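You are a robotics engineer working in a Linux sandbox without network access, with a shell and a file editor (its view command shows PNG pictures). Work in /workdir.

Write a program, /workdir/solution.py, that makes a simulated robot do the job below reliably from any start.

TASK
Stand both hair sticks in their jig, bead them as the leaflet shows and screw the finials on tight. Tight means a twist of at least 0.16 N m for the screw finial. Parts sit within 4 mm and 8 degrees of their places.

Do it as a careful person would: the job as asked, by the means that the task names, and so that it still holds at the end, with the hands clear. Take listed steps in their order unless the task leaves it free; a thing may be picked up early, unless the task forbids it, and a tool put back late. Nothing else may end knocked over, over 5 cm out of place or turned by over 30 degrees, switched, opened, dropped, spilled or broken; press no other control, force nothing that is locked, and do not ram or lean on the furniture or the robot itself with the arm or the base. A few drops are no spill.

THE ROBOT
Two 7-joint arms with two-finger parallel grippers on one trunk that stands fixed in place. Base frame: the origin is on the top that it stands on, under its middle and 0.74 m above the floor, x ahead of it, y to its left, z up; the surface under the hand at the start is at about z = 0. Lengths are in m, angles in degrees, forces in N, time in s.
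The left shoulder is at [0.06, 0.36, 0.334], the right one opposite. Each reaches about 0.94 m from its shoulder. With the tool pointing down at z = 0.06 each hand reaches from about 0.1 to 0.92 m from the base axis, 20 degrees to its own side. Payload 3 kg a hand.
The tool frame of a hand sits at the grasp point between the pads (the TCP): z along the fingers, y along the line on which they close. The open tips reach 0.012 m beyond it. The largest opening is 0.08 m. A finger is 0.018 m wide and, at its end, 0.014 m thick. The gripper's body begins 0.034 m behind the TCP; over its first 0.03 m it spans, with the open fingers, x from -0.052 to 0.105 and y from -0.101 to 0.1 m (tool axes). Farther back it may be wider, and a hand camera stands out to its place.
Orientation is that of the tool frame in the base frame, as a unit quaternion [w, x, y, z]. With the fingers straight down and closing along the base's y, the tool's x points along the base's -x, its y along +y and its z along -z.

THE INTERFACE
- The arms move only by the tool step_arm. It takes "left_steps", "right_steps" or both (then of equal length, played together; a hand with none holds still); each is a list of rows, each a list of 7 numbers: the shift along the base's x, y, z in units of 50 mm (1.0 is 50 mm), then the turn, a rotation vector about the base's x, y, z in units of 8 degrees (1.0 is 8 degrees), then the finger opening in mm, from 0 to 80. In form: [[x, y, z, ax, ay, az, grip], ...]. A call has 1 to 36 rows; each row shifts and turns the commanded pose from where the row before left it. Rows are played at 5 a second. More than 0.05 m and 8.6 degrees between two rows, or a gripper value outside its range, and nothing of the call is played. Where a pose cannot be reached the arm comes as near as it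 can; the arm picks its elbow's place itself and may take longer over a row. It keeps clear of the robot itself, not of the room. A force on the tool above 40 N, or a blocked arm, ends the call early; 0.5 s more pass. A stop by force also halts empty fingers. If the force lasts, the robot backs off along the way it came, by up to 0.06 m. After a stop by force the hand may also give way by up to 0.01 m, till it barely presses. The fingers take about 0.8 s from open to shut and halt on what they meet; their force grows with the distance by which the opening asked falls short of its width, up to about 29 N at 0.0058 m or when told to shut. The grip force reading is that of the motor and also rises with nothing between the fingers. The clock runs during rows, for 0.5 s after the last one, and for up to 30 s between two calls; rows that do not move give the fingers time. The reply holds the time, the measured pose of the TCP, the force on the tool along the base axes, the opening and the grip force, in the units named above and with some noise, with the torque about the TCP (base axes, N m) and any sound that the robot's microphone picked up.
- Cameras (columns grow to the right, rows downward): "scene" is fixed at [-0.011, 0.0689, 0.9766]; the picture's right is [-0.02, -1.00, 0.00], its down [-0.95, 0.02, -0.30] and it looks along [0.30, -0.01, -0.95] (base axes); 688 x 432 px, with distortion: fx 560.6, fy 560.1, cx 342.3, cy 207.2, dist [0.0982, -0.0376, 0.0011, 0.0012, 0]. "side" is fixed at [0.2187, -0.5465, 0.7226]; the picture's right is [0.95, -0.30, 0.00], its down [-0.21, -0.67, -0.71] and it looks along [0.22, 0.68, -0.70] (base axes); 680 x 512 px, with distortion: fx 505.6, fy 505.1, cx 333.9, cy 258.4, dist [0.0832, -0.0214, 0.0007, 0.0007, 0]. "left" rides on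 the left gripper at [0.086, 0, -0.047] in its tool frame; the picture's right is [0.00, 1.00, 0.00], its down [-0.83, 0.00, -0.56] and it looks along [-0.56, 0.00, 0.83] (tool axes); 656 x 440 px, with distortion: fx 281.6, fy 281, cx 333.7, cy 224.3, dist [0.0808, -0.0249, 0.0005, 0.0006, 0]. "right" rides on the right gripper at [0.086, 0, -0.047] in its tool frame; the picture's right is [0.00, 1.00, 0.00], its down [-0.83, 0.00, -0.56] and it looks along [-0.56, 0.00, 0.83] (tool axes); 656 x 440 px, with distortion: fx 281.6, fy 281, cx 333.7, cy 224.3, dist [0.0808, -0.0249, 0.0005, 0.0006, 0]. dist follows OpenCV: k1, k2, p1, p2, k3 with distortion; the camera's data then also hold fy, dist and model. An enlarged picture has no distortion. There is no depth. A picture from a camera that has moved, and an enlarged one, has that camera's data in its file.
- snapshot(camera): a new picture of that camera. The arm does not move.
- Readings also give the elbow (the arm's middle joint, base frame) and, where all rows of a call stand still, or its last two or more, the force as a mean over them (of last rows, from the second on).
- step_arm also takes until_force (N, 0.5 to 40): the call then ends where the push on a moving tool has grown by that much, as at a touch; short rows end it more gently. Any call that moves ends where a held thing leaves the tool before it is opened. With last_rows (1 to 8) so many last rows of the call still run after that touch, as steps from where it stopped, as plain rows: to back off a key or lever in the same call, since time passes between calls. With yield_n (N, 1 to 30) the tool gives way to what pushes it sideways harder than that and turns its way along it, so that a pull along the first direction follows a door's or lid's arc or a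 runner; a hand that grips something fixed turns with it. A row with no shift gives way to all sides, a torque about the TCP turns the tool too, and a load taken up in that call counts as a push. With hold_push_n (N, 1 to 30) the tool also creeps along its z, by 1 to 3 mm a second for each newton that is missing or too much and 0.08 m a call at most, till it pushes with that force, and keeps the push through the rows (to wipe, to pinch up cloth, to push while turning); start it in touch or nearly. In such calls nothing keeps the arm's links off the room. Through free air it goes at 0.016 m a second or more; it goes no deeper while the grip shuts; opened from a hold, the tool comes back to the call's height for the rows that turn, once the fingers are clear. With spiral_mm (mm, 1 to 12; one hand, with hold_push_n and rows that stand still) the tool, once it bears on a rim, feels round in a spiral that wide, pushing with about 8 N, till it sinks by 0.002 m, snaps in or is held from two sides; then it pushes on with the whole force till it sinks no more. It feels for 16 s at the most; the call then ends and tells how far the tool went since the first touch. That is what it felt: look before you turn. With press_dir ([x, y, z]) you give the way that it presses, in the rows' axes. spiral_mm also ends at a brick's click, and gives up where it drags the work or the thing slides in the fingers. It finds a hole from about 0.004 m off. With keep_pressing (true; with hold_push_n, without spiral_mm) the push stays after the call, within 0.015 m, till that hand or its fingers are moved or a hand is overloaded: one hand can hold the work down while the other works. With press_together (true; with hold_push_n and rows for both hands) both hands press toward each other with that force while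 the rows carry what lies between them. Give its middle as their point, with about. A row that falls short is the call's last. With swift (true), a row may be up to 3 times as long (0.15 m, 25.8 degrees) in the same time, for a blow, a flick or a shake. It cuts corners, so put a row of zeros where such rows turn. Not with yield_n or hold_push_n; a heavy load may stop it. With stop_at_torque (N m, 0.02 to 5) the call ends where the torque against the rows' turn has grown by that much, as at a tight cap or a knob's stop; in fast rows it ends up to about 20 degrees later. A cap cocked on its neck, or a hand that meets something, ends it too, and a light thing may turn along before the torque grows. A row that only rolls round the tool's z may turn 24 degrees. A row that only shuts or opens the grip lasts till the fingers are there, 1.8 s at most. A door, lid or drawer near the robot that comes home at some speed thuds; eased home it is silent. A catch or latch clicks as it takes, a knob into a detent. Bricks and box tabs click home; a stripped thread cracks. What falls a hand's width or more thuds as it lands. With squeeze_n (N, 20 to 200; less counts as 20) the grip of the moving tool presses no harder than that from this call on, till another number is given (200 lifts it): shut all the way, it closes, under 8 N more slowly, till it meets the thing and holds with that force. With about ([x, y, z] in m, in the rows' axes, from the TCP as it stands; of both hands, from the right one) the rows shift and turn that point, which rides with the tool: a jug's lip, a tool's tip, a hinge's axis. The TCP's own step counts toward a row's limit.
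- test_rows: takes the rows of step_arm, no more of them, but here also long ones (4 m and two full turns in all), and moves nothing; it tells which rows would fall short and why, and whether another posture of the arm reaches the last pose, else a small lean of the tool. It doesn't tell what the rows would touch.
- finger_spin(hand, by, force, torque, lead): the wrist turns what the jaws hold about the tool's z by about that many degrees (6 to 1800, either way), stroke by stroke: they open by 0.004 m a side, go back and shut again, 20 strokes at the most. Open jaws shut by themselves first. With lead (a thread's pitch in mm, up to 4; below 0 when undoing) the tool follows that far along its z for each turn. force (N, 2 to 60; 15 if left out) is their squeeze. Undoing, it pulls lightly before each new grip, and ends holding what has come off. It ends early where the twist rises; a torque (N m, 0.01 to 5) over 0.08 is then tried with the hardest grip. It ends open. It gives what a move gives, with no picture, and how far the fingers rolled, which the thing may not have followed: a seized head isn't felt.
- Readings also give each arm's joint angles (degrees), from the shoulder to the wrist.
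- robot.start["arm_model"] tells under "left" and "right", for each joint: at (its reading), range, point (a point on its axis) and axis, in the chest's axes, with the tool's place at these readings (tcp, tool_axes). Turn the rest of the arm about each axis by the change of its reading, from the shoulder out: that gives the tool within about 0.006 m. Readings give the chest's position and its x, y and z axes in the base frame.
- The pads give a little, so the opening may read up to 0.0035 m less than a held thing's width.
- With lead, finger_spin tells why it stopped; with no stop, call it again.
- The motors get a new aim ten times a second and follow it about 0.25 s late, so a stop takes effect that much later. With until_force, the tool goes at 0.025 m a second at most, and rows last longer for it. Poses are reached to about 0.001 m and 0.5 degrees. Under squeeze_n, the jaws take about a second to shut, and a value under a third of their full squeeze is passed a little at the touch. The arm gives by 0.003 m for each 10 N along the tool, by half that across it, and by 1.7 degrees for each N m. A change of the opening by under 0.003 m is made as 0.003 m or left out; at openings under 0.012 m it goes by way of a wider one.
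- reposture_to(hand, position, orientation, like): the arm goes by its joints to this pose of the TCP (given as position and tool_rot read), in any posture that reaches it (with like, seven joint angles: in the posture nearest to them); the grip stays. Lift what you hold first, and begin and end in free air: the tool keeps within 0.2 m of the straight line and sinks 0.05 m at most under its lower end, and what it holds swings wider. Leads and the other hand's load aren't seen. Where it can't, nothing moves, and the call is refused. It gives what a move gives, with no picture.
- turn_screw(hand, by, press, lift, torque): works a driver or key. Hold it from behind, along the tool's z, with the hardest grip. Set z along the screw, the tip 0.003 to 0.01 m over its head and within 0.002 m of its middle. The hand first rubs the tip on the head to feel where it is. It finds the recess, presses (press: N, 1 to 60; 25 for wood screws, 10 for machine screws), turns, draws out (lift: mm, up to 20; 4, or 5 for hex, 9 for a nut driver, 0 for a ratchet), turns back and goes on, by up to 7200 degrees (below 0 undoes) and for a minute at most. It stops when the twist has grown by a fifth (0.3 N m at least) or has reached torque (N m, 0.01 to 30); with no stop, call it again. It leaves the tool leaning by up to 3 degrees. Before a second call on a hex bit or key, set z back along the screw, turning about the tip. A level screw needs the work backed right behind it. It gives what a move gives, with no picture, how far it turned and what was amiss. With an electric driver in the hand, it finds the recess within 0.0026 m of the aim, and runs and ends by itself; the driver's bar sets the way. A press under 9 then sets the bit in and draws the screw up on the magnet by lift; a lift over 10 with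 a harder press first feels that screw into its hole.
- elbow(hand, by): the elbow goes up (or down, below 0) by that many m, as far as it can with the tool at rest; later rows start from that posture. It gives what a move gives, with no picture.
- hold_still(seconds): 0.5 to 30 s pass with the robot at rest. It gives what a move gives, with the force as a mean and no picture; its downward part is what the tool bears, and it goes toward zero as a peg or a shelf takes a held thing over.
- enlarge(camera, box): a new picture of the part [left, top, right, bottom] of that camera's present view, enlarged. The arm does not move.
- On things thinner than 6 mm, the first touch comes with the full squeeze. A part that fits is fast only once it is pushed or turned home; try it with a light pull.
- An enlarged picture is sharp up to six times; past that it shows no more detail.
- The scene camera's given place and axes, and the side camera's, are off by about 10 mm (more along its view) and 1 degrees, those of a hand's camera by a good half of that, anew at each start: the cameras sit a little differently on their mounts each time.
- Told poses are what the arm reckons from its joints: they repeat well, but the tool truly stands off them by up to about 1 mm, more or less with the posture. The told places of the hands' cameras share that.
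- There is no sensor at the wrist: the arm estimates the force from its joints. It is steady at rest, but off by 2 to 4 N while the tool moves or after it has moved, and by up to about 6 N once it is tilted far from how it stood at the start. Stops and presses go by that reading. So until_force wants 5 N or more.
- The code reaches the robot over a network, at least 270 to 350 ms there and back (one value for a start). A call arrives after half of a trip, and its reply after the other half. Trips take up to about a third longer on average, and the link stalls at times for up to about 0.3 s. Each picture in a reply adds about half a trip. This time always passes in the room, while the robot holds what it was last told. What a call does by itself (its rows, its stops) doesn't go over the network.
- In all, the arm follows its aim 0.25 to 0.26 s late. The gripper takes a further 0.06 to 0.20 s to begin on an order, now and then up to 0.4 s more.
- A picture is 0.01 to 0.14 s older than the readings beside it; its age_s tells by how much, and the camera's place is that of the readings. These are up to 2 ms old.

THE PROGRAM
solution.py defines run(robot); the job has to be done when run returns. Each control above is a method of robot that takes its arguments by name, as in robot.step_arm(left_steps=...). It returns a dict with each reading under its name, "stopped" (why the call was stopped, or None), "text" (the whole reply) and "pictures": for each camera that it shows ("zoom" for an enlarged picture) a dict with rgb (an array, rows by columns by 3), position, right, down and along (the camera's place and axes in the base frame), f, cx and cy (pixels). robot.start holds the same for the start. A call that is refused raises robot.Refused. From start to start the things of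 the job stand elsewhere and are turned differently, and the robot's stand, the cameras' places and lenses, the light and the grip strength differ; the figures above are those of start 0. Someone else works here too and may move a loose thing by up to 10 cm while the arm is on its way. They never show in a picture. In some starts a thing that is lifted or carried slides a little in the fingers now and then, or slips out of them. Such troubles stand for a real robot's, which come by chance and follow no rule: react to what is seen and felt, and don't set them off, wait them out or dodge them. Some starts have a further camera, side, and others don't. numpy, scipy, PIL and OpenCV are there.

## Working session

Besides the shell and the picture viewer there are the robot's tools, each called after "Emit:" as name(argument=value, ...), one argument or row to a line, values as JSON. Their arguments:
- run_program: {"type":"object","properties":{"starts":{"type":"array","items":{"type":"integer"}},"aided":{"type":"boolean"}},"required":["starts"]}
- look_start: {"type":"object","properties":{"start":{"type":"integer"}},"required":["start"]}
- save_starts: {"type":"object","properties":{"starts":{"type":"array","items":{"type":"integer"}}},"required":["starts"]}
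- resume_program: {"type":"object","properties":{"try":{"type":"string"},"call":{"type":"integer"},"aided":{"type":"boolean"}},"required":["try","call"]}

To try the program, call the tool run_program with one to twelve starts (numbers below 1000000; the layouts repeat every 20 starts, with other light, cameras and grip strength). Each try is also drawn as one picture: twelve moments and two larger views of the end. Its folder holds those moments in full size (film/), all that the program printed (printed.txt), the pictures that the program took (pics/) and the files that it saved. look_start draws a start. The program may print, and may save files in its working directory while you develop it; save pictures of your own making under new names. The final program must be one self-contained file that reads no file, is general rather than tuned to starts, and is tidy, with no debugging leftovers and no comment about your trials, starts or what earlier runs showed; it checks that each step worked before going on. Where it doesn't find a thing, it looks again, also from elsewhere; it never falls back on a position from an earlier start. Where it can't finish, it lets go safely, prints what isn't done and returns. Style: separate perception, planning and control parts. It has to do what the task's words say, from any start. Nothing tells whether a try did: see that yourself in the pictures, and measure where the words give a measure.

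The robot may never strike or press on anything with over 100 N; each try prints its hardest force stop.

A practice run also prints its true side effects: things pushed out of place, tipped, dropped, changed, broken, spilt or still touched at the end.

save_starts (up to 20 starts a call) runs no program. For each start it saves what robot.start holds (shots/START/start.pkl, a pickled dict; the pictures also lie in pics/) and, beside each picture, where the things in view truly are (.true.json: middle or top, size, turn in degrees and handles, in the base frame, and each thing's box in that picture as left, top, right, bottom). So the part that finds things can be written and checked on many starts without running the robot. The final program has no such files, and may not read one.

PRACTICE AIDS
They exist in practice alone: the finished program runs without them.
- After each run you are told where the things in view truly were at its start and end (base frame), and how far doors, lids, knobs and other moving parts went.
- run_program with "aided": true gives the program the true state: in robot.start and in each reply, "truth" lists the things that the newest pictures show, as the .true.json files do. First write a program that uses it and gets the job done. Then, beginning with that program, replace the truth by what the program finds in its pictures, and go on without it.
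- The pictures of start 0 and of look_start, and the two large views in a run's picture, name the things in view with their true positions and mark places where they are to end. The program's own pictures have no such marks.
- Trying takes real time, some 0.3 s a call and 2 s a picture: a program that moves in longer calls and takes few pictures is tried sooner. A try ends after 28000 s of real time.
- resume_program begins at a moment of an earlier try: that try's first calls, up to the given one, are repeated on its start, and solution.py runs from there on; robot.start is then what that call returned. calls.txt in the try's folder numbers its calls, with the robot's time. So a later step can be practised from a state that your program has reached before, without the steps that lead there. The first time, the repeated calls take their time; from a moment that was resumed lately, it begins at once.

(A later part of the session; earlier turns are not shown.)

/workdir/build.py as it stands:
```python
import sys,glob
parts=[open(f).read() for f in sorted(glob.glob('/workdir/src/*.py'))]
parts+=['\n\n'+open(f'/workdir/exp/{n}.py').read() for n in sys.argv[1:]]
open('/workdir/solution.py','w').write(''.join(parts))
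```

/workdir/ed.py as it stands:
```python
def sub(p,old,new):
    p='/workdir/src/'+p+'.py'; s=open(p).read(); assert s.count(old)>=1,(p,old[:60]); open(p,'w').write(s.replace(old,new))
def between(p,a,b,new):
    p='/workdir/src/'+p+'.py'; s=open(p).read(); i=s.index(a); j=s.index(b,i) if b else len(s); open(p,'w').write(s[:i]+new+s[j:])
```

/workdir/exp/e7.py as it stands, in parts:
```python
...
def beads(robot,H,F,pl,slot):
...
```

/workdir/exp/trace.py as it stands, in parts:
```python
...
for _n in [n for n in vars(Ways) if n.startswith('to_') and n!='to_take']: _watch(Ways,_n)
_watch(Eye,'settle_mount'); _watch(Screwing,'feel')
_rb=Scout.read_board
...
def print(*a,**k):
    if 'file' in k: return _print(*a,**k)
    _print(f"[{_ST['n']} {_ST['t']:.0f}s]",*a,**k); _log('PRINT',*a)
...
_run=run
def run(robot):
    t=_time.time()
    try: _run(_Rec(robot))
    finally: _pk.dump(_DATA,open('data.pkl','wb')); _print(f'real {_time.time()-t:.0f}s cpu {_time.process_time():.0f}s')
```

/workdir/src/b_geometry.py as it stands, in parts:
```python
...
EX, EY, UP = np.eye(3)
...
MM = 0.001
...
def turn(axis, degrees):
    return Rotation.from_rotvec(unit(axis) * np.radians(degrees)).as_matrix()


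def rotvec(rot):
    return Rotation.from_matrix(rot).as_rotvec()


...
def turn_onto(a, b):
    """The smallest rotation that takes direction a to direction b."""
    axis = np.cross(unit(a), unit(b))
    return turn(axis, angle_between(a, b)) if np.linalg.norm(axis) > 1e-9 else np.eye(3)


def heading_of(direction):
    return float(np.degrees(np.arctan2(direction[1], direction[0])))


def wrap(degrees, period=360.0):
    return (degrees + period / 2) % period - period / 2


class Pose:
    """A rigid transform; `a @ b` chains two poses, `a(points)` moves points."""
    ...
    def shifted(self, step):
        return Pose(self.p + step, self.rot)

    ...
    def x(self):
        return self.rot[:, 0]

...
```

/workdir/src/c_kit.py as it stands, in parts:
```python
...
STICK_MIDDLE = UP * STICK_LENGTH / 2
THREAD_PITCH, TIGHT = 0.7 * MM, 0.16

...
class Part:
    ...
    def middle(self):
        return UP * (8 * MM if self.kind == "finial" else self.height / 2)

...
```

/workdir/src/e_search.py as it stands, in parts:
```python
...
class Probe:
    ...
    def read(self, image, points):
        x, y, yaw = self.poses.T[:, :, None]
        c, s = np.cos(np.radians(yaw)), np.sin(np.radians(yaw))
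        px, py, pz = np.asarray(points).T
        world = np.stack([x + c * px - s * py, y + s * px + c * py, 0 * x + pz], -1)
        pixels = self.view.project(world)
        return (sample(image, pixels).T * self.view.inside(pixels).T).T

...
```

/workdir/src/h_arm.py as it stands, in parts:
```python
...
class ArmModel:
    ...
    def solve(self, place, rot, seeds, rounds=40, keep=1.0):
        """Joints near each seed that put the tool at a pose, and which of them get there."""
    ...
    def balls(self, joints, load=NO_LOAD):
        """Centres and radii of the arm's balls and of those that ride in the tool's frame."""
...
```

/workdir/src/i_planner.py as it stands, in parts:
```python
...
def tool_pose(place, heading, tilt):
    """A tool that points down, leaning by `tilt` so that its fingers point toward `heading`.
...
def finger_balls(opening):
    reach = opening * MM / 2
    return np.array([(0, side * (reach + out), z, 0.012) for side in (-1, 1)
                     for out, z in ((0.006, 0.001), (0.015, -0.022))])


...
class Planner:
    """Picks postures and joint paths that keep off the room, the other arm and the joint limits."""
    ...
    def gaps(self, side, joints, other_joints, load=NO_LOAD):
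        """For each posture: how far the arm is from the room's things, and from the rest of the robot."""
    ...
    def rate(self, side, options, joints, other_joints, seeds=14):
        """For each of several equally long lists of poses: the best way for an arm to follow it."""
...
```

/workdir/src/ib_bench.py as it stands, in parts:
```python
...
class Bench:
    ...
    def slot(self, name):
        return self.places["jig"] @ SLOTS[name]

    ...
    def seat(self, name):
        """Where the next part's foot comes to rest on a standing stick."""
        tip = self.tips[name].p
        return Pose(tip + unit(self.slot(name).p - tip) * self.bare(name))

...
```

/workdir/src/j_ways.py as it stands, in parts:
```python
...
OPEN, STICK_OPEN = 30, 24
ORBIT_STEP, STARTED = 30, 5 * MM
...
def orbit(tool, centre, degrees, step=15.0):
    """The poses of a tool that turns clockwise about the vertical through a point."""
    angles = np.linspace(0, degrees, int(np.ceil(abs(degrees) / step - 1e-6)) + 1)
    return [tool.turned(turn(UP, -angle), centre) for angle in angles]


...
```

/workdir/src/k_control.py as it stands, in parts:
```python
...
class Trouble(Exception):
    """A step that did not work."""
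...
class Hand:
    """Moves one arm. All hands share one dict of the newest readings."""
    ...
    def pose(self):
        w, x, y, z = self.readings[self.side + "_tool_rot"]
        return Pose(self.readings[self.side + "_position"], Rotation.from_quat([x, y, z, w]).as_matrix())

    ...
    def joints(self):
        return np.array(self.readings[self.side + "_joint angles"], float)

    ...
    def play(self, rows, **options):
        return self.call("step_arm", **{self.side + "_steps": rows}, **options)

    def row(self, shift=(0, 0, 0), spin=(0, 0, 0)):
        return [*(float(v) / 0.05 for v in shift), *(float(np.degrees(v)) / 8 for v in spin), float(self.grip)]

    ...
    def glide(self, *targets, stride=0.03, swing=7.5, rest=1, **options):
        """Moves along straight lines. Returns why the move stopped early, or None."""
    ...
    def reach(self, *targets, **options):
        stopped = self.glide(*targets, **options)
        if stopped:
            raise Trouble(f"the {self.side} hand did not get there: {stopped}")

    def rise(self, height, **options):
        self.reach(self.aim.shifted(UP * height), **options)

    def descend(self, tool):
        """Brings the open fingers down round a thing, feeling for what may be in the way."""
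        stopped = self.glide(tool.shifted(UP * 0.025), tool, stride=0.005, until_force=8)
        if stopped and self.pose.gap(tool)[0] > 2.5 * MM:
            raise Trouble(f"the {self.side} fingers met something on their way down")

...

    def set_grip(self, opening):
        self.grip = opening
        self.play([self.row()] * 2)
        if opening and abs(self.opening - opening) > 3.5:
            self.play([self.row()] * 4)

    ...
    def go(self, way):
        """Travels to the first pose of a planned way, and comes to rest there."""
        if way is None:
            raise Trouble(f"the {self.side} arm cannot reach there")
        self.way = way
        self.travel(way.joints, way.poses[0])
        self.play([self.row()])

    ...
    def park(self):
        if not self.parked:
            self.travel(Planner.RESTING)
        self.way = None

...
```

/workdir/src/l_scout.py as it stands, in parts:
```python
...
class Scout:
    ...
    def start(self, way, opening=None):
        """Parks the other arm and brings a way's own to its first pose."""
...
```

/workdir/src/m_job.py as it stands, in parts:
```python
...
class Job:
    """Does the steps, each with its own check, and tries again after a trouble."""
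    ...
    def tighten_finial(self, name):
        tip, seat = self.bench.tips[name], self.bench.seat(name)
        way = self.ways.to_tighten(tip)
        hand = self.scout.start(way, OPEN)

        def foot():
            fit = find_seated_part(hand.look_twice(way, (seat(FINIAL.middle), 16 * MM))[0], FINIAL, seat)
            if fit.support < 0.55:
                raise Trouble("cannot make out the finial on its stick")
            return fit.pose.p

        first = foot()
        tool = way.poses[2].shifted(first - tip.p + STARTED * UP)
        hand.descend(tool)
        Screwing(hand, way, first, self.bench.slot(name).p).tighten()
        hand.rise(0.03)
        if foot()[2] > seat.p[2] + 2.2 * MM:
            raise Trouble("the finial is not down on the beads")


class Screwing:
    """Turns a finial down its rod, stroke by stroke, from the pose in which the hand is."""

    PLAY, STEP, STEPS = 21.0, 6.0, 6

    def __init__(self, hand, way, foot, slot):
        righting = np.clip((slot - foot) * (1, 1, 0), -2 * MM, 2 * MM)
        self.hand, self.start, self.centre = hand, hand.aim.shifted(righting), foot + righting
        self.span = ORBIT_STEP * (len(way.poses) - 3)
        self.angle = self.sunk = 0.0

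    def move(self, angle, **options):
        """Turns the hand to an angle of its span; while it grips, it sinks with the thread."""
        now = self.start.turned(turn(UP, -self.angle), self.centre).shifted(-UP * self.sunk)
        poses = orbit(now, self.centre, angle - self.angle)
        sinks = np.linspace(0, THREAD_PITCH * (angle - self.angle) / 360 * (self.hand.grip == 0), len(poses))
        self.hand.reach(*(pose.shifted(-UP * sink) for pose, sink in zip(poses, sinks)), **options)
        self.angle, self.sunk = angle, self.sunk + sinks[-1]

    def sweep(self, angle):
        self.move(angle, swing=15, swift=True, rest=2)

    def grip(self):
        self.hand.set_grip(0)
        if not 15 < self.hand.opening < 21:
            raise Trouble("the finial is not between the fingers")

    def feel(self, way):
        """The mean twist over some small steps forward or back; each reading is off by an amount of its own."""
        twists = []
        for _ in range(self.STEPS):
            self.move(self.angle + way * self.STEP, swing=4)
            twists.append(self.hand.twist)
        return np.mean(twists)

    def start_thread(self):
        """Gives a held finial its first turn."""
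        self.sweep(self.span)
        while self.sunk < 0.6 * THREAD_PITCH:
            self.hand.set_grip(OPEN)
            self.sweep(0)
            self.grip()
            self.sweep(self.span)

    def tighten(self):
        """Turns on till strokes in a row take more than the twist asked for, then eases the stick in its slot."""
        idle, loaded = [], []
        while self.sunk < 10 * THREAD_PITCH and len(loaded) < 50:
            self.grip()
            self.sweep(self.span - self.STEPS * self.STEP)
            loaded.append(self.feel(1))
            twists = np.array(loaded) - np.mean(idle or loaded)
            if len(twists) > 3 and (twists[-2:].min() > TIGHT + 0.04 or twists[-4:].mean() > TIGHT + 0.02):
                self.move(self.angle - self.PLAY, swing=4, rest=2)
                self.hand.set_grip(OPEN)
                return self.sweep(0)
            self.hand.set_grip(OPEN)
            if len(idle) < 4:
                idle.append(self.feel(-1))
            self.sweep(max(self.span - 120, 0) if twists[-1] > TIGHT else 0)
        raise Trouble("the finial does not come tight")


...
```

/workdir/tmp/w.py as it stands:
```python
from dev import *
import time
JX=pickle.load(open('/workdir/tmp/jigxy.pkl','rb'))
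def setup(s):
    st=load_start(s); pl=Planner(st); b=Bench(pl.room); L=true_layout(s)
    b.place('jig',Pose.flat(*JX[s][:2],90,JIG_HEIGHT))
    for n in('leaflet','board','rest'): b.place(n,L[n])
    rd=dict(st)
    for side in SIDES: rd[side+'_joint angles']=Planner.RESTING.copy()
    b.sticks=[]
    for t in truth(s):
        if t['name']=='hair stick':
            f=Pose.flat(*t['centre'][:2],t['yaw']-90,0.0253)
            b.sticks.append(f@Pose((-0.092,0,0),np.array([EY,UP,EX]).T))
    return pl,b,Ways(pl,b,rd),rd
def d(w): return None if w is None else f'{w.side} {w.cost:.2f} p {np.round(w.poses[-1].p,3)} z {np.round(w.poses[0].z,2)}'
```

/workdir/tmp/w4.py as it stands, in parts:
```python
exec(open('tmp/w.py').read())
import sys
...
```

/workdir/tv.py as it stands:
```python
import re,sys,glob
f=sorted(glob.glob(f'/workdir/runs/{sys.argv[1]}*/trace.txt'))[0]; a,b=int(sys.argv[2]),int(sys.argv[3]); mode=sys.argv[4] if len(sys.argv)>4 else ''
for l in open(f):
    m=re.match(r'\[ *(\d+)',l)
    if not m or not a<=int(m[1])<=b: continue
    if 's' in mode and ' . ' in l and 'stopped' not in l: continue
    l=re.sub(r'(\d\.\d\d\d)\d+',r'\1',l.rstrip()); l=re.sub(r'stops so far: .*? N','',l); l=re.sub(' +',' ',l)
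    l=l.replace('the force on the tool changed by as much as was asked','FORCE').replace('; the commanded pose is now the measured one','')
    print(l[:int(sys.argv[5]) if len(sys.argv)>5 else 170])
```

```bash
cd /workdir; python3 - <<'E'
exec(open('ed.py').read())
between('m_job','class Screwing:','def run(robot)','''class Screwing:
    """Turns a finial down its rod, stroke by stroke, from the pose in which the hand is."""

    PLAY, FAST, SLOW = 19.0, 15.0, 2.5

    def __init__(self, hand, way, foot, slot):
        righting = np.clip((slot - foot) * (1, 1, 0), -2 * MM, 2 * MM)
        self.hand, self.start, self.centre = hand, hand.aim.shifted(righting), foot + righting
        self.span = ORBIT_STEP * (len(way.poses) - 3)
        self.angle = 0.0

    def move(self, angle, swing=FAST, **options):
        """Turns the hand to an angle of its span. Returns whether the twist stopped it before."""
        poses = orbit(self.start.turned(turn(UP, -self.angle), self.centre), self.centre, angle - self.angle)
        stopped = self.hand.glide(*poses, swing=swing, swift=swing > 8, rest=2, **options)
        if stopped and "torque" not in stopped:
            raise Trouble(f"the turning was stopped: {stopped}")
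        if stopped:
            half = (self.angle + angle) / 2
            angle = half + wrap(-heading_of(self.hand.pose.rot @ self.start.rot.T @ EX) - half)
        self.angle = angle
        return bool(stopped)

    def grip(self, stroke):
        """Grips the finial where the hand has room for a stroke."""
        if self.angle + stroke > self.span:
            self.move(0)
        self.hand.set_grip(0)
        if not 15 < self.hand.opening < 21:
            raise Trouble("the finial is not between the fingers")

    def let_go(self):
        """Opens the fingers. Returns the twist that they bore: the reading's own error stays as it is at rest."""
        twist = self.hand.twist
        self.hand.set_grip(OPEN)
        return twist - self.hand.twist

    def stroke(self, length, swing, limit):
        """One grip and turn. Returns the angle turned, the twist at its end and whether that stopped it."""
        self.grip(length)
        first = self.angle
        stopped = self.move(min(first + length, self.span), swing, stop_at_torque=limit)
        return self.angle - first, self.let_go(), stopped

    def start_thread(self):
        """Gives a held finial its first turn."""
        self.move(self.span)
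        self.let_go()
        for _ in range(int(np.ceil(240 / self.span)) - 1):
            self.stroke(self.span, self.FAST, TIGHT)

    def run_down(self):
        """Turns fast till the finial meets the beads."""
        turned = 0.0
        while turned < 9 * 360:
            angle, twist, _ = self.stroke(self.span, self.FAST, 0.22)
            if twist > 0.07:
                return
            turned += max(angle, 30)
        raise Trouble("the finial turns without end")

    def tighten(self):
        """Turns slowly till the twist at a stroke's end is over what is asked. Returns that twist."""
        limit, most = 0.26, 0.0
        for count in range(24):
            _, twist, stopped = self.stroke(min(self.span, 80) - 7 * (count % 4), self.SLOW, limit)
            most = max(most, twist)
            if most > TIGHT + (0.05 if count < 8 else 0.02):
                return most
            limit = np.clip(limit + (0.03 if stopped else -0.02), 0.2, 0.36)
        raise Trouble("the finial does not come tight")

    def square_stick(self):
        """Turns the stick against one end of its play in the slot, and back to the middle."""
        self.grip(50)
        self.move(self.angle + 50, self.SLOW, stop_at_torque=TIGHT)
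        self.move(self.angle - self.PLAY, self.SLOW)
        self.let_go()


''')
sub('m_job','''        tool = way.poses[2].shifted(first - tip.p + STARTED * UP)
        hand.descend(tool)
        Screwing(hand, way, first, self.bench.slot(name).p).tighten()
        hand.rise(0.03)
''','''        hand.descend(way.poses[2].shifted(np.r_[first[:2], seat.p[2] + 1 * MM] - tip.p + STARTED * UP))
        screwing = Screwing(hand, way, first, self.bench.slot(name).p)
        screwing.run_down()
        twist = screwing.tighten()
        screwing.square_stick()
        screwing.move(0)
        hand.rise(0.03)
''')
sub('m_job','''            raise Trouble("the finial is not down on the beads")
''','''            raise Trouble("the finial is not down on the beads")
        print(f"The {name} finial took a twist of {twist:.2f} N m.")
''')
sub('c_kit','THREAD_PITCH, TIGHT = 0.7 * MM, 0.16','TIGHT = 0.16')
E
sed -i "s/_watch(Screwing,'feel')/_watch(Screwing,'stroke')/" exp/trace.py
cat > exp/e10.py <<'E'
def run(robot):
    class P: arms={'left':None,'right':None}
    globals()['Eye']=lambda *a: None
    rd=dict(robot.start); r=robot.hold_still(seconds=0.5); rd.update(r)
    h=Hand(robot,'left',rd,P); h.grip=30
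    log=open('tq.txt','w')
    def tr():
        t=robot.snapshot(camera='left')['truth']
        return [x['yaw'] for x in t if x['name'] in('hair stick','screw finial') and abs(x['centre'][1]+0.01)<0.01 and x['centre'][2]>0.09]
    c=np.array([0.2851,-0.0103,0.1877]); rot=h.pose.rot; rot=turn_onto(rot[:,2],-UP)@rot
    h.reach(Pose(c+UP*0.045,rot))
    class W: poses=[0]*11
    h.reach(Pose(c+UP*12*MM,rot),stride=0.005)
    s=Screwing(h,W,c,c)
    for swing,limits in((2.5,(0.14,0.18,0.22,0.26,0.30,0.34)),(15,(0.22,0.22))):
      for limit in limits:
        for k in range(3):
            a,t,st=s.stroke(80-7*k if swing<5 else 240,swing,limit)
            print(swing,limit,f'turned {a:.0f} twist {t:.2f}',st,tr(),file=log,flush=True)
    for k in range(6):
        a=s.angle; s.square_stick(); print('square',round(s.angle-a),tr(),file=log,flush=True)
        s.move(s.angle+4)
E
python3 build.py e10
```

```text
(no output)
```

Emit:
resume_program(
  try="020_start44",
  call=462,
  aided=true,
)

```text
start 44: the program ran to its end; ended at 1129 s after 149 calls; force stops 0; side effects: none; picture: runs/023_start44/film.png
truly, at the start (base frame, m): hair stick middle [0.229, 0.286, 0.025], turned -19.0 degrees; spacer bead middle [0.228, -0.148, 0.024], turned -51.0 degrees; round bead middle [0.185, -0.247, 0.028], turned -51.0 degrees; barrel bead middle [0.159, -0.139, 0.028], turned -51.0 degrees; round bead middle [0.265, -0.117, 0.028], turned -51.0 degrees; spacer bead middle [0.222, -0.217, 0.024], turned -51.0 degrees; hair stick middle [0.276, 0.269, 0.025], turned -19.0 degrees; round bead middle [0.122, -0.169, 0.028], turned -51.0 degrees; barrel bead middle [0.259, -0.187, 0.028], turned -51.0 degrees; barrel bead middle [0.191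, -0.178, 0.028], turned -51.0 degrees; round bead middle [0.234, -0.079, 0.028], turned -51.0 degrees; screw finial middle [0.153, -0.208, 0.03], turned 129.0 degrees; screw finial middle [0.297, -0.156, 0.03], turned 129.0 degrees; leaflet middle [0.558, -0.069, 0.133], turned -78.0 degrees
truly, at the end (base frame, m): hair stick middle [0.285, -0.01, 0.102], turned -87.0 degrees; spacer bead middle [0.285, 0.069, 0.183], turned 38.0 degrees; round bead middle [0.286, 0.069, 0.14], turned 156.0 degrees; barrel bead middle [0.285, 0.069, 0.156], turned -22.0 degrees; round bead middle [0.285, -0.01, 0.132], turned -52.0 degrees; spacer bead middle [0.286, 0.07, 0.129], turned -23.0 degrees; hair stick middle [0.285, 0.07, 0.102], turned -90.0 degrees; round bead middle [0.285, 0.069, 0.171], turned -142.0 degrees; barrel bead middle [0.286, -0.01, 0.148], turned -25.0 degrees; barrel bead middle [0.286, -0.01, 0.164], turned -26.0 degrees; round bead middle [0.285, -0.01, 0.179], turned -57.0 degrees; screw finial middle [0.155, -0.204, 0.03], turned 128.0 degrees; screw finial middle [0.285, -0.01, 0.197], turned 170.0 degrees; bead board middle [0.212, -0.16, 0.013], turned -52.0 degrees; leaflet middle [0.558, -0.069, 0.133], turned -78.0 degrees; stick rest middle [0.258, 0.293, 0.011], turned -109.0 degrees
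```

```bash
cd /workdir; cat runs/023*/tq.txt | cut -c1-200
```

```text
2.5 0.14 turned 35 twist 0.18 True [-93.0, -175.0]
2.5 0.14 turned 73 twist 0.04 False [-96.0, -179.0]
2.5 0.14 turned 15 twist 0.16 True [-95.0, -178.0]
2.5 0.18 turned 15 twist 0.12 True [-92.0, -176.0]
2.5 0.18 turned 11 twist 0.03 True [-98.0, 178.0]
2.5 0.18 turned 66 twist 0.15 False [-96.0, 178.0]
2.5 0.22 turned 80 twist 0.09 False [-93.0, 179.0]
2.5 0.22 turned 73 twist 0.15 False [-91.0, 179.0]
2.5 0.22 turned 28 twist 0.11 True [-94.0, 176.0]
2.5 0.26 turned 80 twist 0.11 False [-93.0, 176.0]
2.5 0.26 turned 25 twist 0.17 True [-92.0, 175.0]
2.5 0.26 turned 66 twist 0.09 False [-92.0, 174.0]
2.5 0.3 turned 80 twist 0.10 False [-93.0, 172.0]
2.5 0.3 turned 15 twist 0.08 True [-94.0, 170.0]
2.5 0.3 turned 66 twist 0.13 False [-92.0, 172.0]
2.5 0.34 turned 80 twist 0.13 False [-92.0, 169.0]
2.5 0.34 turned 21 twist 0.12 True [-95.0, 165.0]
2.5 0.34 turned 66 twist 0.15 False [-90.0, 169.0]
15 0.22 turned 20 twist -0.01 True [-95.0, 164.0]
15 0.22 turned 17 twist -0.01 True [-99.0, 160.0]
15 0.22 turned 18 twist -0.01 True [-98.0, 162.0]
15 0.22 turned 50 twist 0.10 True [-93.0, 167.0]
15 0.22 turned 24 twist 0.01 True [-99.0, 161.0]
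15 0.22 turned 21 twist 0.01 True [-99.0, 161.0]
square -4 [-84.0, 176.0]
square 4 [-88.0, 172.0]
square 31 [-91.0, 168.0]
square 31 [-93.0, 165.0]
square -6 [-88.0, 170.0]
square 0 [-87.0, 170.0]
```

```bash
cd /workdir; python3 - <<'E'
import re,numpy as np,glob
for s,a,b in ((44,590,1000),(56,440,465),(56,605,634),(42,840,935)):
    L=open(f'runs/020_start{s}/trace.txt').read().split('\n'); cur=[]
    print(s)
    for l in L:
        m=re.match(r'\[ *(\d+).* \. \w step (\S+) .* g([\d.]+) F (\[.*\]) Mz (\S+) gf (\S+)',l)
        if not m or not a<=int(m[1])<=b: continue
        g=float(m[3])
        if g<25: cur.append((g,float(m[5])))
        elif cur:
            o=float(m[5]); print('  ',' '.join(f'{(g-17)*3:.0f}' for g,t in cur),'|',' '.join(f'{t:5.2f}' for g,t in cur),f'| {o:5.2f}  d {cur[-1][1]-o:.2f}'); cur=[]
E
```

```text
44
   3 3 3 3 3 3 3 3 | -0.11 -0.03  0.03  0.02  0.02  0.10  0.07 -0.04 | -0.07  d 0.03
   4 2 3 3 4 3 2 2 | -0.09  0.13  0.21  0.18  0.15  0.10  0.15  0.22 |  0.07  d 0.15
   3 2 2 2 2 3 4 3 |  0.06  0.17  0.04  0.13  0.26  0.20  0.12 -0.03 | -0.10  d 0.07
   3 3 2 2 2 2 3 4 |  0.05  0.23  0.15  0.18  0.21  0.28  0.18  0.06 | -0.11  d 0.17
   3 3 3 3 2 2 2 3 |  0.12  0.30  0.26  0.20  0.24  0.05  0.23  0.30 |  0.03  d 0.27
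   2 3 3 3 2 2 2 2 |  0.11  0.13  0.13  0.21  0.25  0.16  0.12  0.19 | -0.07  d 0.26
   3 3 3 3 3 2 2 2 |  0.12  0.16  0.22  0.17  0.10  0.10  0.11  0.31 |  0.12  d 0.19
   3 3 3 3 3 2 2 2 |  0.04  0.13  0.18  0.19  0.29  0.14  0.02  0.18 |  0.02  d 0.16
   4 3 2 2 2 3 3 4 | -0.03  0.13  0.19  0.12  0.17  0.11  0.15  0.15 |  0.06  d 0.09
   4 3 3 2 2 3 3 4 | -0.08  0.00 -0.02  0.13  0.18  0.24  0.27  0.20 |  0.07  d 0.13
   4 4 3 2 2 2 3 4 |  0.06  0.20  0.06  0.13  0.11  0.13  0.18  0.23 |  0.09  d 0.14
   4 4 3 2 2 2 3 3 | -0.01 -0.02  0.04  0.04  0.04  0.14  0.10  0.12 | -0.01  d 0.13
   4 4 3 3 2 2 3 3 | -0.07  0.18  0.15  0.17  0.16  0.15  0.03  0.14 |  0.01  d 0.13
   3 4 4 3 2 2 2 3 | -0.06  0.02  0.19  0.08  0.03  0.15  0.18  0.13 | -0.04  d 0.17
   3 4 4 3 2 2 2 3 |  0.06 -0.03 -0.05 -0.06  0.11  0.17  0.04  0.15 |  0.03  d 0.12
   3 4 4 3 2 2 2 3 | -0.03  0.15  0.01  0.05  0.10  0.21  0.29  0.15 |  0.06  d 0.09
   3 3 4 3 3 2 2 3 | -0.10  0.19  0.17  0.01  0.06  0.16  0.21  0.24 |  0.10  d 0.14
   3 3 4 4 3 2 2 2 |  0.06  0.26  0.08  0.16  0.08  0.14  0.28  0.21 | -0.01  d 0.22
   3 3 4 4 3 2 2 2 |  0.05  0.16  0.28  0.21  0.20  0.20  0.21  0.31 |  0.10  d 0.21
   2 3 3 4 4 3 2 2 |  0.08  0.16  0.15  0.17  0.03  0.06  0.14  0.18 | -0.03  d 0.21
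   2 2 3 4 4 3 2 2 |  0.02  0.15  0.24  0.19  0.17  0.02  0.13  0.16 |  0.00  d 0.16
   2 2 | -0.07  0.22 |  0.11  d 0.11
   2 2 3 3 4 3 2 2 |  0.08  0.31  0.32  0.25  0.18  0.13  0.09  0.25 |  0.04  d 0.21
   3 2 3 3 4 4 3 2 |  0.11  0.03  0.27  0.35  0.29  0.08  0.14  0.14 |  0.02  d 0.12
   3 2 2 3 4 4 3 2 |  0.11  0.22  0.21  0.41  0.32  0.18  0.18  0.26 |  0.15  d 0.11
   4 2 2 3 4 4 3 2 |  0.06  0.17  0.26  0.27  0.29  0.22  0.13  0.15 |  0.07  d 0.08
   3 2 2 3 3 4 3 3 |  0.05  0.03  0.03  0.16  0.17  0.10  0.10  0.11 |  0.06  d 0.05
   3 2 2 3 3 4 4 3 |  0.07  0.14  0.05  0.19  0.36  0.22  0.18  0.17 |  0.13  d 0.04
   3 2 2 2 3 4 4 3 |  0.07  0.24  0.35  0.32  0.31  0.23  0.13  0.10 |  0.04  d 0.06
   3 2 2 2 3 4 4 3 |  0.01  0.05  0.04  0.08  0.23  0.19  0.03  0.03 | -0.02  d 0.05
   4 2 2 2 3 4 4 3 |  0.14  0.14  0.07  0.20  0.22  0.19  0.07 -0.02 | -0.05  d 0.03
   3 2 2 2 3 3 4 3 |  0.14  0.16  0.14  0.23  0.32  0.28  0.23  0.17 |  0.11  d 0.06
   4 3 2 2 3 3 4 3 |  0.23  0.15  0.10  0.13  0.27  0.44  0.15  0.09 |  0.09  d 0.00
   4 3 2 2 |  0.08  0.19  0.08  0.12 |  0.05  d 0.07
56
   2 2 2 2 2 4 2 2 |  0.06  0.29  0.42  0.36  0.30  0.30  0.29  0.33 |  0.11  d 0.22
   2 2 2 2 2 2 4 2 2 |  0.10  0.35  0.23  0.34  0.35  0.34  0.36  0.28  0.16 |  0.15  d 0.01
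56
   2 2 | -0.05 -0.12 | -0.16  d 0.04
   2 2 2 4 2 2 2 2 | -0.13  0.23  0.16  0.18 -0.04 -0.03  0.06  0.21 | -0.11  d 0.32
   2 2 2 2 4 2 2 2 2 | -0.03  0.22  0.16  0.20  0.18  0.04 -0.02  0.09 -0.19 | -0.18  d -0.01
42
   2 2 3 3 4 4 3 3 | -0.12 -0.19 -0.01 -0.09 -0.06 -0.17 -0.16 -0.27 | -0.38  d 0.11
   3 2 2 3 3 4 4 3 | -0.26 -0.10  0.11 -0.19 -0.17 -0.08 -0.16  0.01 | -0.05  d 0.06
   3 2 2 3 3 4 4 3 | -0.25 -0.02  0.05  0.05 -0.04 -0.11 -0.10 -0.04 | -0.16  d 0.12
   3 2 2 2 3 3 4 4 | -0.19 -0.08 -0.14  0.05 -0.11 -0.05  0.04 -0.12 | -0.22  d 0.10
   4 2 2 2 3 3 4 4 | -0.16 -0.10 -0.06 -0.12  0.00 -0.13 -0.10 -0.03 | -0.13  d 0.10
   3 2 2 2 3 3 4 4 | -0.24 -0.12 -0.16 -0.16  0.09 -0.06 -0.12 -0.12 | -0.29  d 0.17
   4 2 2 2 2 3 3 4 | -0.15 -0.23 -0.12 -0.09 -0.21 -0.05 -0.08 -0.13 | -0.17  d 0.04
   4 3 2 2 2 3 3 4 | -0.11 -0.20 -0.11 -0.17 -0.13 -0.05  0.06 -0.23 | -0.34  d 0.11
   4 3 2 2 2 3 | -0.32 -0.12 -0.12 -0.08  0.10 -0.12 | -0.22  d 0.10
```

```bash
cd /workdir; python3 - <<'E'
exec(open('ed.py').read())
between('m_job','class Screwing:','def run(robot)','''class Screwing:
    """Turns a finial down its rod, stroke by stroke, from the pose in which the hand is.

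    Once it is tight the fingers slip from facet to facet, and the twist rises and falls with each.
    The strokes therefore end at differing angles.
    """

    FACET, PLAY, SQUEEZE = 45.0, 18.0, 34

    def __init__(self, hand, way, foot, slot):
        righting = np.clip((slot - foot) * (1, 1, 0), -2 * MM, 2 * MM)
        self.hand, self.start, self.centre = hand, hand.aim.shifted(righting), foot + righting
        self.span = ORBIT_STEP * (len(way.poses) - 3)
        self.angle = 0.0

    def move(self, angle, swing=15):
        """Turns the hand to an angle of its span."""
        poses = orbit(self.start.turned(turn(UP, -self.angle), self.centre), self.centre, angle - self.angle)
        self.hand.reach(*poses, swing=swing, swift=swing > 8, rest=2)
        self.angle = angle

    def drive(self, first, last, swing=15):
        """Grips the finial at one angle and turns it to another."""
        self.move(first)
        self.hand.set_grip(0, squeeze=self.SQUEEZE)
        if not 15 < self.hand.opening < 21:
            raise Trouble("the finial is not between the fingers")
        self.move(last, swing)

    def let_go(self):
        """Opens the fingers. Returns the twist that they bore: at rest, the reading's own error stays as it is."""
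        twist = self.hand.twist
        self.hand.set_grip(OPEN)
        return twist - self.hand.twist

    def start_thread(self):
        """Gives a held finial its first turn."""
        self.move(self.span)
        for _ in range(int(np.ceil(240 / self.span)) - 1):
            self.let_go()
            self.drive(0, self.span)

    def run_down(self):
        """Turns in long strokes till the finial meets the beads."""
        for count in range(int(9 * 360 / (self.span - self.FACET / 4))):
            self.drive(0, self.span - count % 2 * self.FACET / 2)
            if self.let_go() > 0.075:
                return
        raise Trouble("the finial turns without end")

    def tighten(self):
        """Turns on in short strokes till one of them ends with more twist than is asked. Returns that twist."""
        most = 0.0
        for count in range(24):
            last = self.span - 17 * count % min(self.FACET, self.span - 25)
            self.drive(max(last - 60, 0), last, swing=5)
            most = max(most, self.let_go())
            if most > TIGHT + (0.05, 0.025, 0.005)[count // 8]:
                return most
        raise Trouble("the finial does not come tight")

    def square_stick(self):
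        """Turns the stick against one end of its play in the slot, and back to the middle."""
        self.drive(0, 50, swing=5)
        self.move(50 - self.PLAY, swing=3)
        self.let_go()
        self.move(0)


''')
sub('m_job','''        screwing.move(0)
''','')
sub('k_control','''    def set_grip(self, opening):
        self.grip = opening
        self.play([self.row()] * 2)
        if opening and abs(self.opening - opening) > 3.5:
''','''    def set_grip(self, opening, squeeze=200):
        self.grip = opening
        self.play([self.row()] * 2, squeeze_n=squeeze)
        if abs(self.opening - opening) > 3.5 if opening else self.readings[self.side + "_grasp_force"] < 20:
''')
E
sed -i "s/_watch(Screwing,'stroke')/_watch(Screwing,'let_go')/" exp/trace.py
python3 tv.py 020_start41 152 165 x 260; python3 tv.py 020_start41 225 242 x 200 | grep -v find_
```

```text
[152 239.6] . l step thread_bead/set_on_rod (234.3 70.3 197.5) g14.4 F [-0.2, -0.1, 1.3] Mz 0.07 gf 39.4
[153 241.7] . l step run/thread_bead (234.4 70.1 173.0) g14.4 F [-0.5, 0.5, 0.5] Mz 0.11 gf 38.8
[154 243.1] . l step release/set_grip (234.4 70.1 173.1) g30.4 F [-0.5, 0.5, 0.5] Mz 0.11 gf 0.0
[155 245.0] . l step thread_bead/leave_on_rod (234.0 71.1 234.6) g30.4 F [-0.9, 0.7, -0.8] Mz -0.04 gf 0.0
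[156 245.0] find_seated_part gold spacer bead [156] sup 0.82 p (234.5 70.2 125.6) z [-0. -0. 1.] yaw -0.0 0.0s
[156 245.0] ===== thread a yellow barrel bead on the right stick
[156 245.0] to_take_part yellow barrel bead way left cost 3.68 n 2 p (144.8 -238.2 67.0) z [-0.47 0. -0.88] j [ 47. 42. 31. 109. 10. 43. 65.]; (144.8 -238.2 20.0) yaw 0.0 1.7s
[157 251.1] . l repo grasp_part/change_posture (279.6 -111.1 327.1) g30.4 F [0.2, 1.6, 0.6] Mz -0.06 gf 0.0 j [55, -10, 9, 134, 4, 45, -30]
[158 253.2] . l repo grasp_part/change_posture (239.8 -168.4 186.5) g30.4 F [-0.1, 0.1, -0.2] Mz 0.0 gf 0.1 j [50, 14, 19, 124, 8, 43, 16]
[159 255.3] . l repo grasp_part/change_posture (164.3 -203.7 66.6) g30.4 F [1.5, 0.7, -0.1] Mz 0.07 gf 0.1 j [43, 38, 32, 115, 11, 41, 62]
[160 256.6] . l step take_part/grasp_part (152.8 -224.2 67.0) g30.4 F [1.8, 1.5, 0.2] Mz 0.12 gf 0.1 left hand out of reach, approached as far as the arm can: row 2 (row 2: the arm would meet the robot's body; short by 0.016 m and 0.0 degrees)
[160 256.6] PRINT Trouble at 'thread a yellow barrel bead on the right stick': the left hand did not get there: it fell short
[161 259.2] . l step back_off/withdraw (168.9 -224.1 147.8) g30.4 F [0.6, 0.9, -1.5] Mz 0.02 gf 0.2
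[162 260.7] . l step park/park (189.0 -189.5 147.9) g30.4 F [-1.2, -0.7, -0.8] Mz -0.05 gf 0.0
[163 262.7] . l repo park/change_posture (447.2 48.5 388.6) g30.4 F [0.1, 0.6, -0.5] Mz 0.04 gf 0.0 j [16, -7, 20, 116, 8, 78, 29]
[164 264.6] . l repo park/change_posture (357.9 360.7 601.4) g30.4 F [0.8, -1.1, -0.6] Mz -0.13 gf 0.0 j [0, -40, 0, 115, 0, 105, 0]
[164 264.6] to_look way left cost 0.23 n 2 p (329.6 -13.0 261.5) z [-0.31 0.18 -0.93] j [ 51. 1. 0. 126. 8. 73. -162.] 0.7s
[165 268.3] . l repo study/change_posture (429.7 167.4 449.4) g30.4 F [-0.2, 2.1, 0.1] Mz -0.03 gf 0.0 j [27, -20, -1, 120, 3, 89, -81]
[225 378.4] . l step back_off/withdraw (169.2 -225.1 148.1) g30.4 F [0.2, 1.0, -1.7] Mz -0.13 gf 0.2
[226 379.9] . l step park/park (189.0 -190.7 148.2) g30.4 F [-1.1, 0.2, -1.3] Mz 0.04 gf 0.0
[227 381.9] . l repo park/change_posture (449.4 48.9 386.7) g30.4 F [-0.9, -0.8, -1.5] Mz -0.16 gf 0.1 j [14, -6, 21, 116, 8, 78, 30]
[228 384.0] . l repo park/change_posture (357.4 360.4 601.5) g30.4 F [1.0, 0.2, -0.9] Mz -0.07 gf 0.0 j [0, -40, 0, 115, 0, 105, 0]
[228 384.0] to_look way left cost 0.23 n 2 p (329.6 -13.0 261.5) z [-0.31 0.18 -0.93] j [ 50. 1. 1. 126. 8. 73. -162.] 0.7s
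[229 387.7] . l repo study/change_posture (429.9 166.8 449.5) g30.4 F [0.7, 0.9, 0.4] Mz -0.11 gf 0.0 j [27, -19, -1, 120, 3, 89, -81]
[230 390.6] . l repo study/change_posture (329.1 -12.8 261.6) g30.4 F [1.3, 1.3, -0.2] Mz 0.04 gf 0.0 j [44, 1, 7, 126, 8, 73, -162]
[231 391.6] . l step bears/study (329.3 -12.6 261.7) g30.4 F [1.3, 1.2, -0.3] Mz 0.03 gf 0.1
[233 394.0] . l step study/look_twice (284.9 -91.0 261.2) g30.4 F [-0.3, 2.1, 0.1] Mz -0.04 gf 0.1
[234 394.0] to_look way left cost 0.15 n 2 p (218.5 -145.0 173.7) z [-0.03 0. -1. ] j [ 58. 11. 14. 131. -1. 39. -107.] 0.5s
[235 396.9] . l repo read_board/change_posture (244.0 -194.7 257.6) g30.4 F [0.7, 0.3, -0.9] Mz -0.1 gf 0.0 j [55, 12, 16, 115, 6, 55, -125]
[236 398.4] . l repo read_board/change_posture (218.2 -145.4 173.8) g30.4 F [-0.3, 0.0, 0.2] Mz -0.13 gf 0.1 j [58, 11, 14, 131, -2, 39, -107]
[237 399.5] . l step _rb2/read_board (218.2 -145.5 173.8) g30.4 F [-0.6, 0.1, 0.1] Mz -0.13 gf 0.0
[238 399.5] search board [238] 0.948; (147.0 -184.0 0.0) yaw -113.0 0.2s
[240 402.6] . l step read_board/look_twice (218.6 -225.3 173.4) g30.4 F [0.0, 1.9, -1.4] Mz -0.01 gf 0.0
[241 402.6] board ['white barrel bead', 'purple round bead', 'gold finial', 'white barrel bead', 'red round bead', 'teal round bead', 'gold spacer bead', 'yellow barrel bead', 'gold finial']
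[241 402.6] to_take_part yellow barrel bead way left cost 5.25 n 2 p (145.2 -238.5 67.4) z [-0.34 0. -0.94] j [-144. -47. -136. 111. -18. 40. 86.]; (145.2 -238.5 20.4) yaw 0.0 1.3s
[241 402.6] PRINT Trouble at 'thread a yellow barrel bead on the right stick': the left arm finds no way there
[242 414.0] . l repo park/change_posture (469.8 54.9 426.9) g30.4 F [-0.5, 0.3, -0.8] Mz -0.05 gf 0.1 j [31, -9, 7, 114, -3, 75, -51]
```

```bash
cd /workdir; python3 - <<'E'
exec(open('tmp/w.py').read())
pl,b,ways,rd=setup(1); arm=pl.arms['left']
def rep(side,j,oj=Planner.RESTING):
    c,r,link=pl.arms[side].balls(j,finger_balls(30)); c=c[0]
    o=[]
    for n,(N,off) in pl.room.solids.items():
        if 'mast' in n:
            d=(c@N.T-off).max(-1)-r; d[link<2]=9; k=d.argmin(); o.append(f'{n} {d[k]*1000:.0f} link{link[k]} at {np.round(c[k],2)} r{r[k]*1000:.0f}')
    print(np.round(j).astype(int),np.round(np.array(pl.gaps(side,j,oj,finger_balls(30)))[:,0]*1000),o)
t=tool_pose((0.1528,-0.2242,0.067),180,-28); print(t.z)
j,g=arm.solve(t.p,t.rot,[43,38,32,115,11,41,62]); rep('left',j[0])
rep('left',np.array([43,38,32,115,11,41,62.]))
import re
for l in open('runs/020_start41/trace.txt'):
    if 'short by' in l or 'to_take_part' in l: print(re.sub(r' g30.*row \d+:','',l[:330].strip())[:200])
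for side,lean,heading,j,oj,p,rot in pickle.load(open('runs/019_start1/self.pkl','rb'))[::2]: rep(side,j,oj)
E
```

```text
[ 0.4695 -0.     -0.8829]
[111  52 -24  91 163 -32 108] [-73. -45.] ['mast foot 39 link6 at [ 0.12 -0.09  0.14] r20', 'mast plate 32 link6 at [ 0.12 -0.09  0.14] r20', 'mast -73 link4 at [-0.02 -0.04  0.46] r68']
[ 43  38  32 115  11  41  62] [15. 54.] ['mast foot 104 link6 at [ 0.18 -0.12  0.11] r12', 'mast plate 79 link6 at [ 0.18 -0.12  0.11] r12', 'mast 99 link2 at [0.16 0.14 0.56] r65']
[111  172.3] to_take_part red round bead  way left cost 1.40 n 2 p (95.8 -108.4 66.8) z [ 0.  0. -1.] j [  16.   44.   63.  137.  -66.   42. -140.]; (95.8 -108.4 20.3) yaw 0.0 0.4s
[134  211.8] to_take_part gold spacer bead  way left cost 0.57 n 2 p (164.5 -192.1 65.2) z [ 0.  0. -1.] j [  66.   29.   12.  124.  -12.   28. -152.]; (164.5 -192.1 20.2) yaw 0.0 0.6s
[156  245.0] to_take_part yellow barrel bead  way left cost 3.68 n 2 p (144.8 -238.2 67.0) z [-0.47  0.   -0.88] j [ 47.  42.  31. 109.  10.  43.  65.]; (144.8 -238.2 20.0) yaw 0.0 1.7s
[160  256.6]  . l step take_part/grasp_part (152.8 -224.2 67.0) the arm would meet the robot's body; short by 0.016 m and 0.0 degrees)
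[176  282.0] to_take_part yellow barrel bead  way left cost 3.62 n 2 p (145.3 -238.6 67.5) z [-0.47  0.   -0.88] j [ 29.  53.  51. 109. -18.  44.  83.]; (145.3 -238.6 20.5) yaw -0.0 1.6s
[180  294.3]  . l step take_part/grasp_part (154.6 -233.0 67.3) the arm would meet the robot's body; short by 0.011 m and 0.0 degrees)
[199  324.0] to_take_part yellow barrel bead  way left cost 4.14 n 2 p (145.5 -238.5 67.6) z [-0.34  0.   -0.94] j [ 22.  61.  60. 109. -43.  49. 101.]; (145.5 -238.5 20.6) yaw 0.0 1.2s
[202  335.2]  . l step take_part/grasp_part (160.6 -229.6 67.3) the arm would meet the robot's body; short by 0.017 m and 0.0 degrees)
[221  364.8] to_take_part yellow barrel bead  way left cost 6.45 n 2 p (145.5 -238.7 67.5) z [-0.47  0.   -0.88] j [ 46.  42.  33. 109.   8.  43.  66.]; (145.5 -238.7 20.5) yaw 0.0 1.9s
[224  375.8]  . l step take_part/grasp_part (152.6 -225.5 67.5) the arm would meet the robot's body; short by 0.015 m and 0.0 degrees)
[241  402.6] to_take_part yellow barrel bead  way left cost 5.25 n 2 p (145.2 -238.5 67.4) z [-0.34  0.   -0.94] j [-144.  -47. -136.  111.  -18.   40.   86.]; (145.2 -238.5 20.4) yaw 0.0 1.3s
[256  434.9] to_take_part yellow barrel bead  way left cost 6.76 n 2 p (145.1 -238.5 67.4) z [-0.34  0.   -0.94] j [ 36.  46.  43. 111. -17.  40.  85.]; (145.1 -238.5 20.4) yaw 0.0 1.7s
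[259  446.2]  . l step take_part/grasp_part (160.1 -230.1 67.2) the arm would meet the robot's body; short by 0.017 m and 0.0 degrees)
[276  473.0] to_take_part yellow barrel bead  way left cost 7.27 n 2 p (145.0 -238.6 67.2) z [-0.34  0.   -0.94] j [ 22.  61.  60. 109. -43.  49. 101.]; (145.0 -238.6 20.2) yaw 0.0 1.2s
[280  485.4]  . l step take_part/grasp_part (160.2 -230.0 67.0) the arm would meet the robot's body; short by 0.017 m and 0.0 degrees)
[ 58  23  25 123 -16  37  93] [16.  1.] ['mast foot 84 link6 at [ 0.13 -0.16  0.18] r12', 'mast plate 60 link6 at [ 0.13 -0.13  0.22] r28', 'mast 16 link4 at [ 0.07 -0.11  0.34] r58']
[  33   32   50  122  -36   43 -164] [41.  4.] ['mast foot 92 link6 at [ 0.13 -0.16  0.18] r12', 'mast plate 107 link6 at [ 0.13 -0.16  0.18] r12', 'mast 41 link4 at [ 0.1  -0.1   0.34] r58']
[ 57  23  25 123 -16  37 -87] [18.  3.] ['mast foot 84 link6 at [ 0.14 -0.15  0.18] r12', 'mast plate 59 link6 at [ 0.14 -0.13  0.22] r28', 'mast 18 link4 at [ 0.08 -0.11  0.34] r58']
[ 58  23  25 123 -16  37   3] [17.  3.] ['mast foot 88 link6 at [ 0.14 -0.11  0.19] r27', 'mast plate 42 link6 at [ 0.14 -0.11  0.19] r27', 'mast 17 link4 at [ 0.08 -0.11  0.34] r58']
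[ 52  28  28 117  10  43  70] [47. 17.] ['mast foot 78 link6 at [ 0.15 -0.15  0.17] r12', 'mast plate 77 link6 at [ 0.16 -0.15  0.21] r28', 'mast 47 link2 at [0.11 0.16 0.59] r65']
[  26   41   55  122  -70   27 -139] [ 66. -18.] ['mast foot 107 link6 at [ 0.12 -0.18  0.18] r12', 'mast plate 99 link4 at [ 0.12 -0.07  0.29] r58', 'mast 66 link4 at [ 0.12 -0.07  0.29] r58']
[ 30  29  55 127 -61  52 -52] [26. 13.] ['mast foot 73 link6 at [ 0.14 -0.14  0.15] r12', 'mast plate 32 link6 at [ 0.13 -0.08  0.17] r12', 'mast 26 link4 at [ 0.08 -0.06  0.33] r58']
[ 40  36  43 110 -14  60  44] [66. -5.] ['mast foot 104 link6 at [ 0.18 -0.17  0.18] r12', 'mast plate 87 link6 at [ 0.09 -0.15  0.22] r27', 'mast 66 link4 at [ 0.12 -0.17  0.36] r58']
[ 75 -48 -68 174 -55  69  18] [57.  2.] ['mast foot 134 link6 at [ 0.22 -0.22  0.21] r28', 'mast plate 147 link6 at [ 0.24 -0.22  0.25] r32', 'mast 185 link6 at [ 0.2  -0.23  0.18] r12']
[ -34   -4    9  172 -136  -28 -157] [57. -5.] ['mast foot 151 link6 at [ 0.23 -0.24  0.22] r27', 'mast plate 171 link6 at [ 0.23 -0.24  0.22] r27', 'mast 199 link6 at [ 0.23 -0.24  0.22] r27']
```

View /workdir/runs/020_start41/film.png

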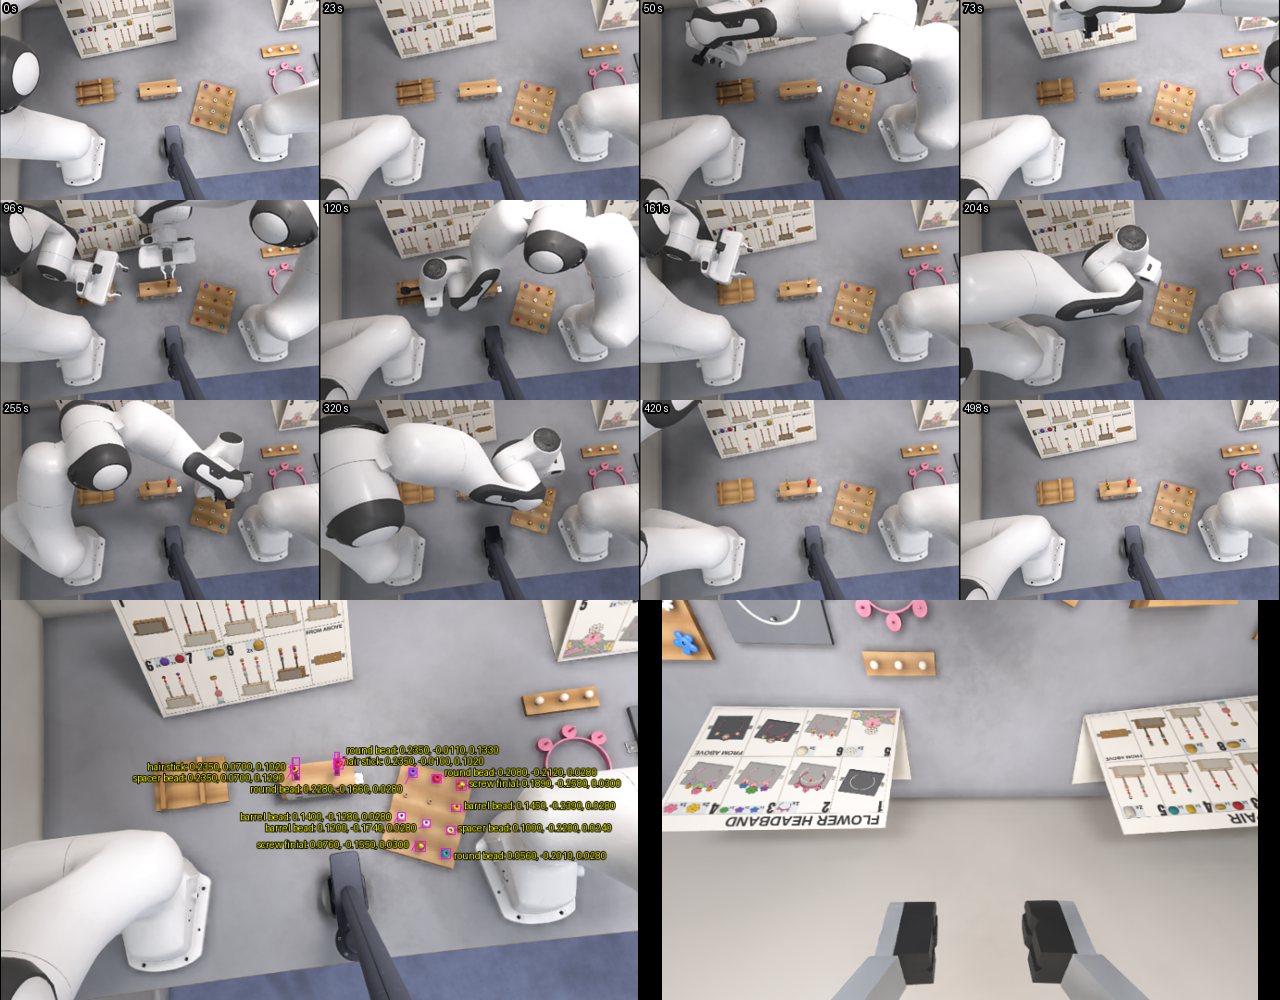

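```bash
cd /workdir; cat > exp/e9.py <<'E'
import pickle,re
def run(robot):
    job=Job(robot); H=job.hands; pl=job.ways.planner
    pl.room.solids.pop('unseen')
    for h in H.values(): h.rise(max(0.42-h.pose.p[2],0))
    for h in H.values(): h.park()
    data=[]; rnd=np.random.default_rng(1)
    for side,start,goal,az,n in(('left',(0.25,-0.1,0.2),(0.06,-0.36),(15,100),260),('left',(0.25,-0.1,0.2),(0.0,0.0),(-70,30),80),('right',(0.36,-0.2,0.2),(0.06,-0.36),(0,90),200)):
      h=H[side]; h.set_grip(30)
      ws=job.ways.rate(side,[[tool_pose(np.array(start),hd,0)] for hd in range(0,360,15)])
      w=min((w for w in ws if w.cost<3),key=lambda w:abs(w.joints[6]+45)/30+w.cost); h.go(w); a=h.aim
      for k in range(n):
        u=turn(UP,rnd.uniform(*az))@EX; z=rnd.choice([0.03,0.067,0.1,0.19]); spin=rnd.uniform(-140,140); lean=rnd.choice([0,12,20,28,35])*rnd.choice([1,1,-1])
        rot=turn(UP,spin)@a.rot; rot=turn(rot[:,1],lean)@rot
        p=np.r_[goal,z]+u*0.28
        rows=[h.row(spin=UP*np.radians(spin)/2)]*2+[h.row(spin=rotvec(rot@(turn(UP,spin)@a.rot).T)),h.row(p-a.p)]+[h.row(-u*0.006)]*32
        t=robot.test_rows(**{side+'_steps':rows})['text']
        data.append((side,goal,h.joints,h.other_joints,p,rot,u,t))
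      h.park()
    pickle.dump(data,open('self.pkl','wb'))
E
python3 build.py e9
```

```text
(no output)
```

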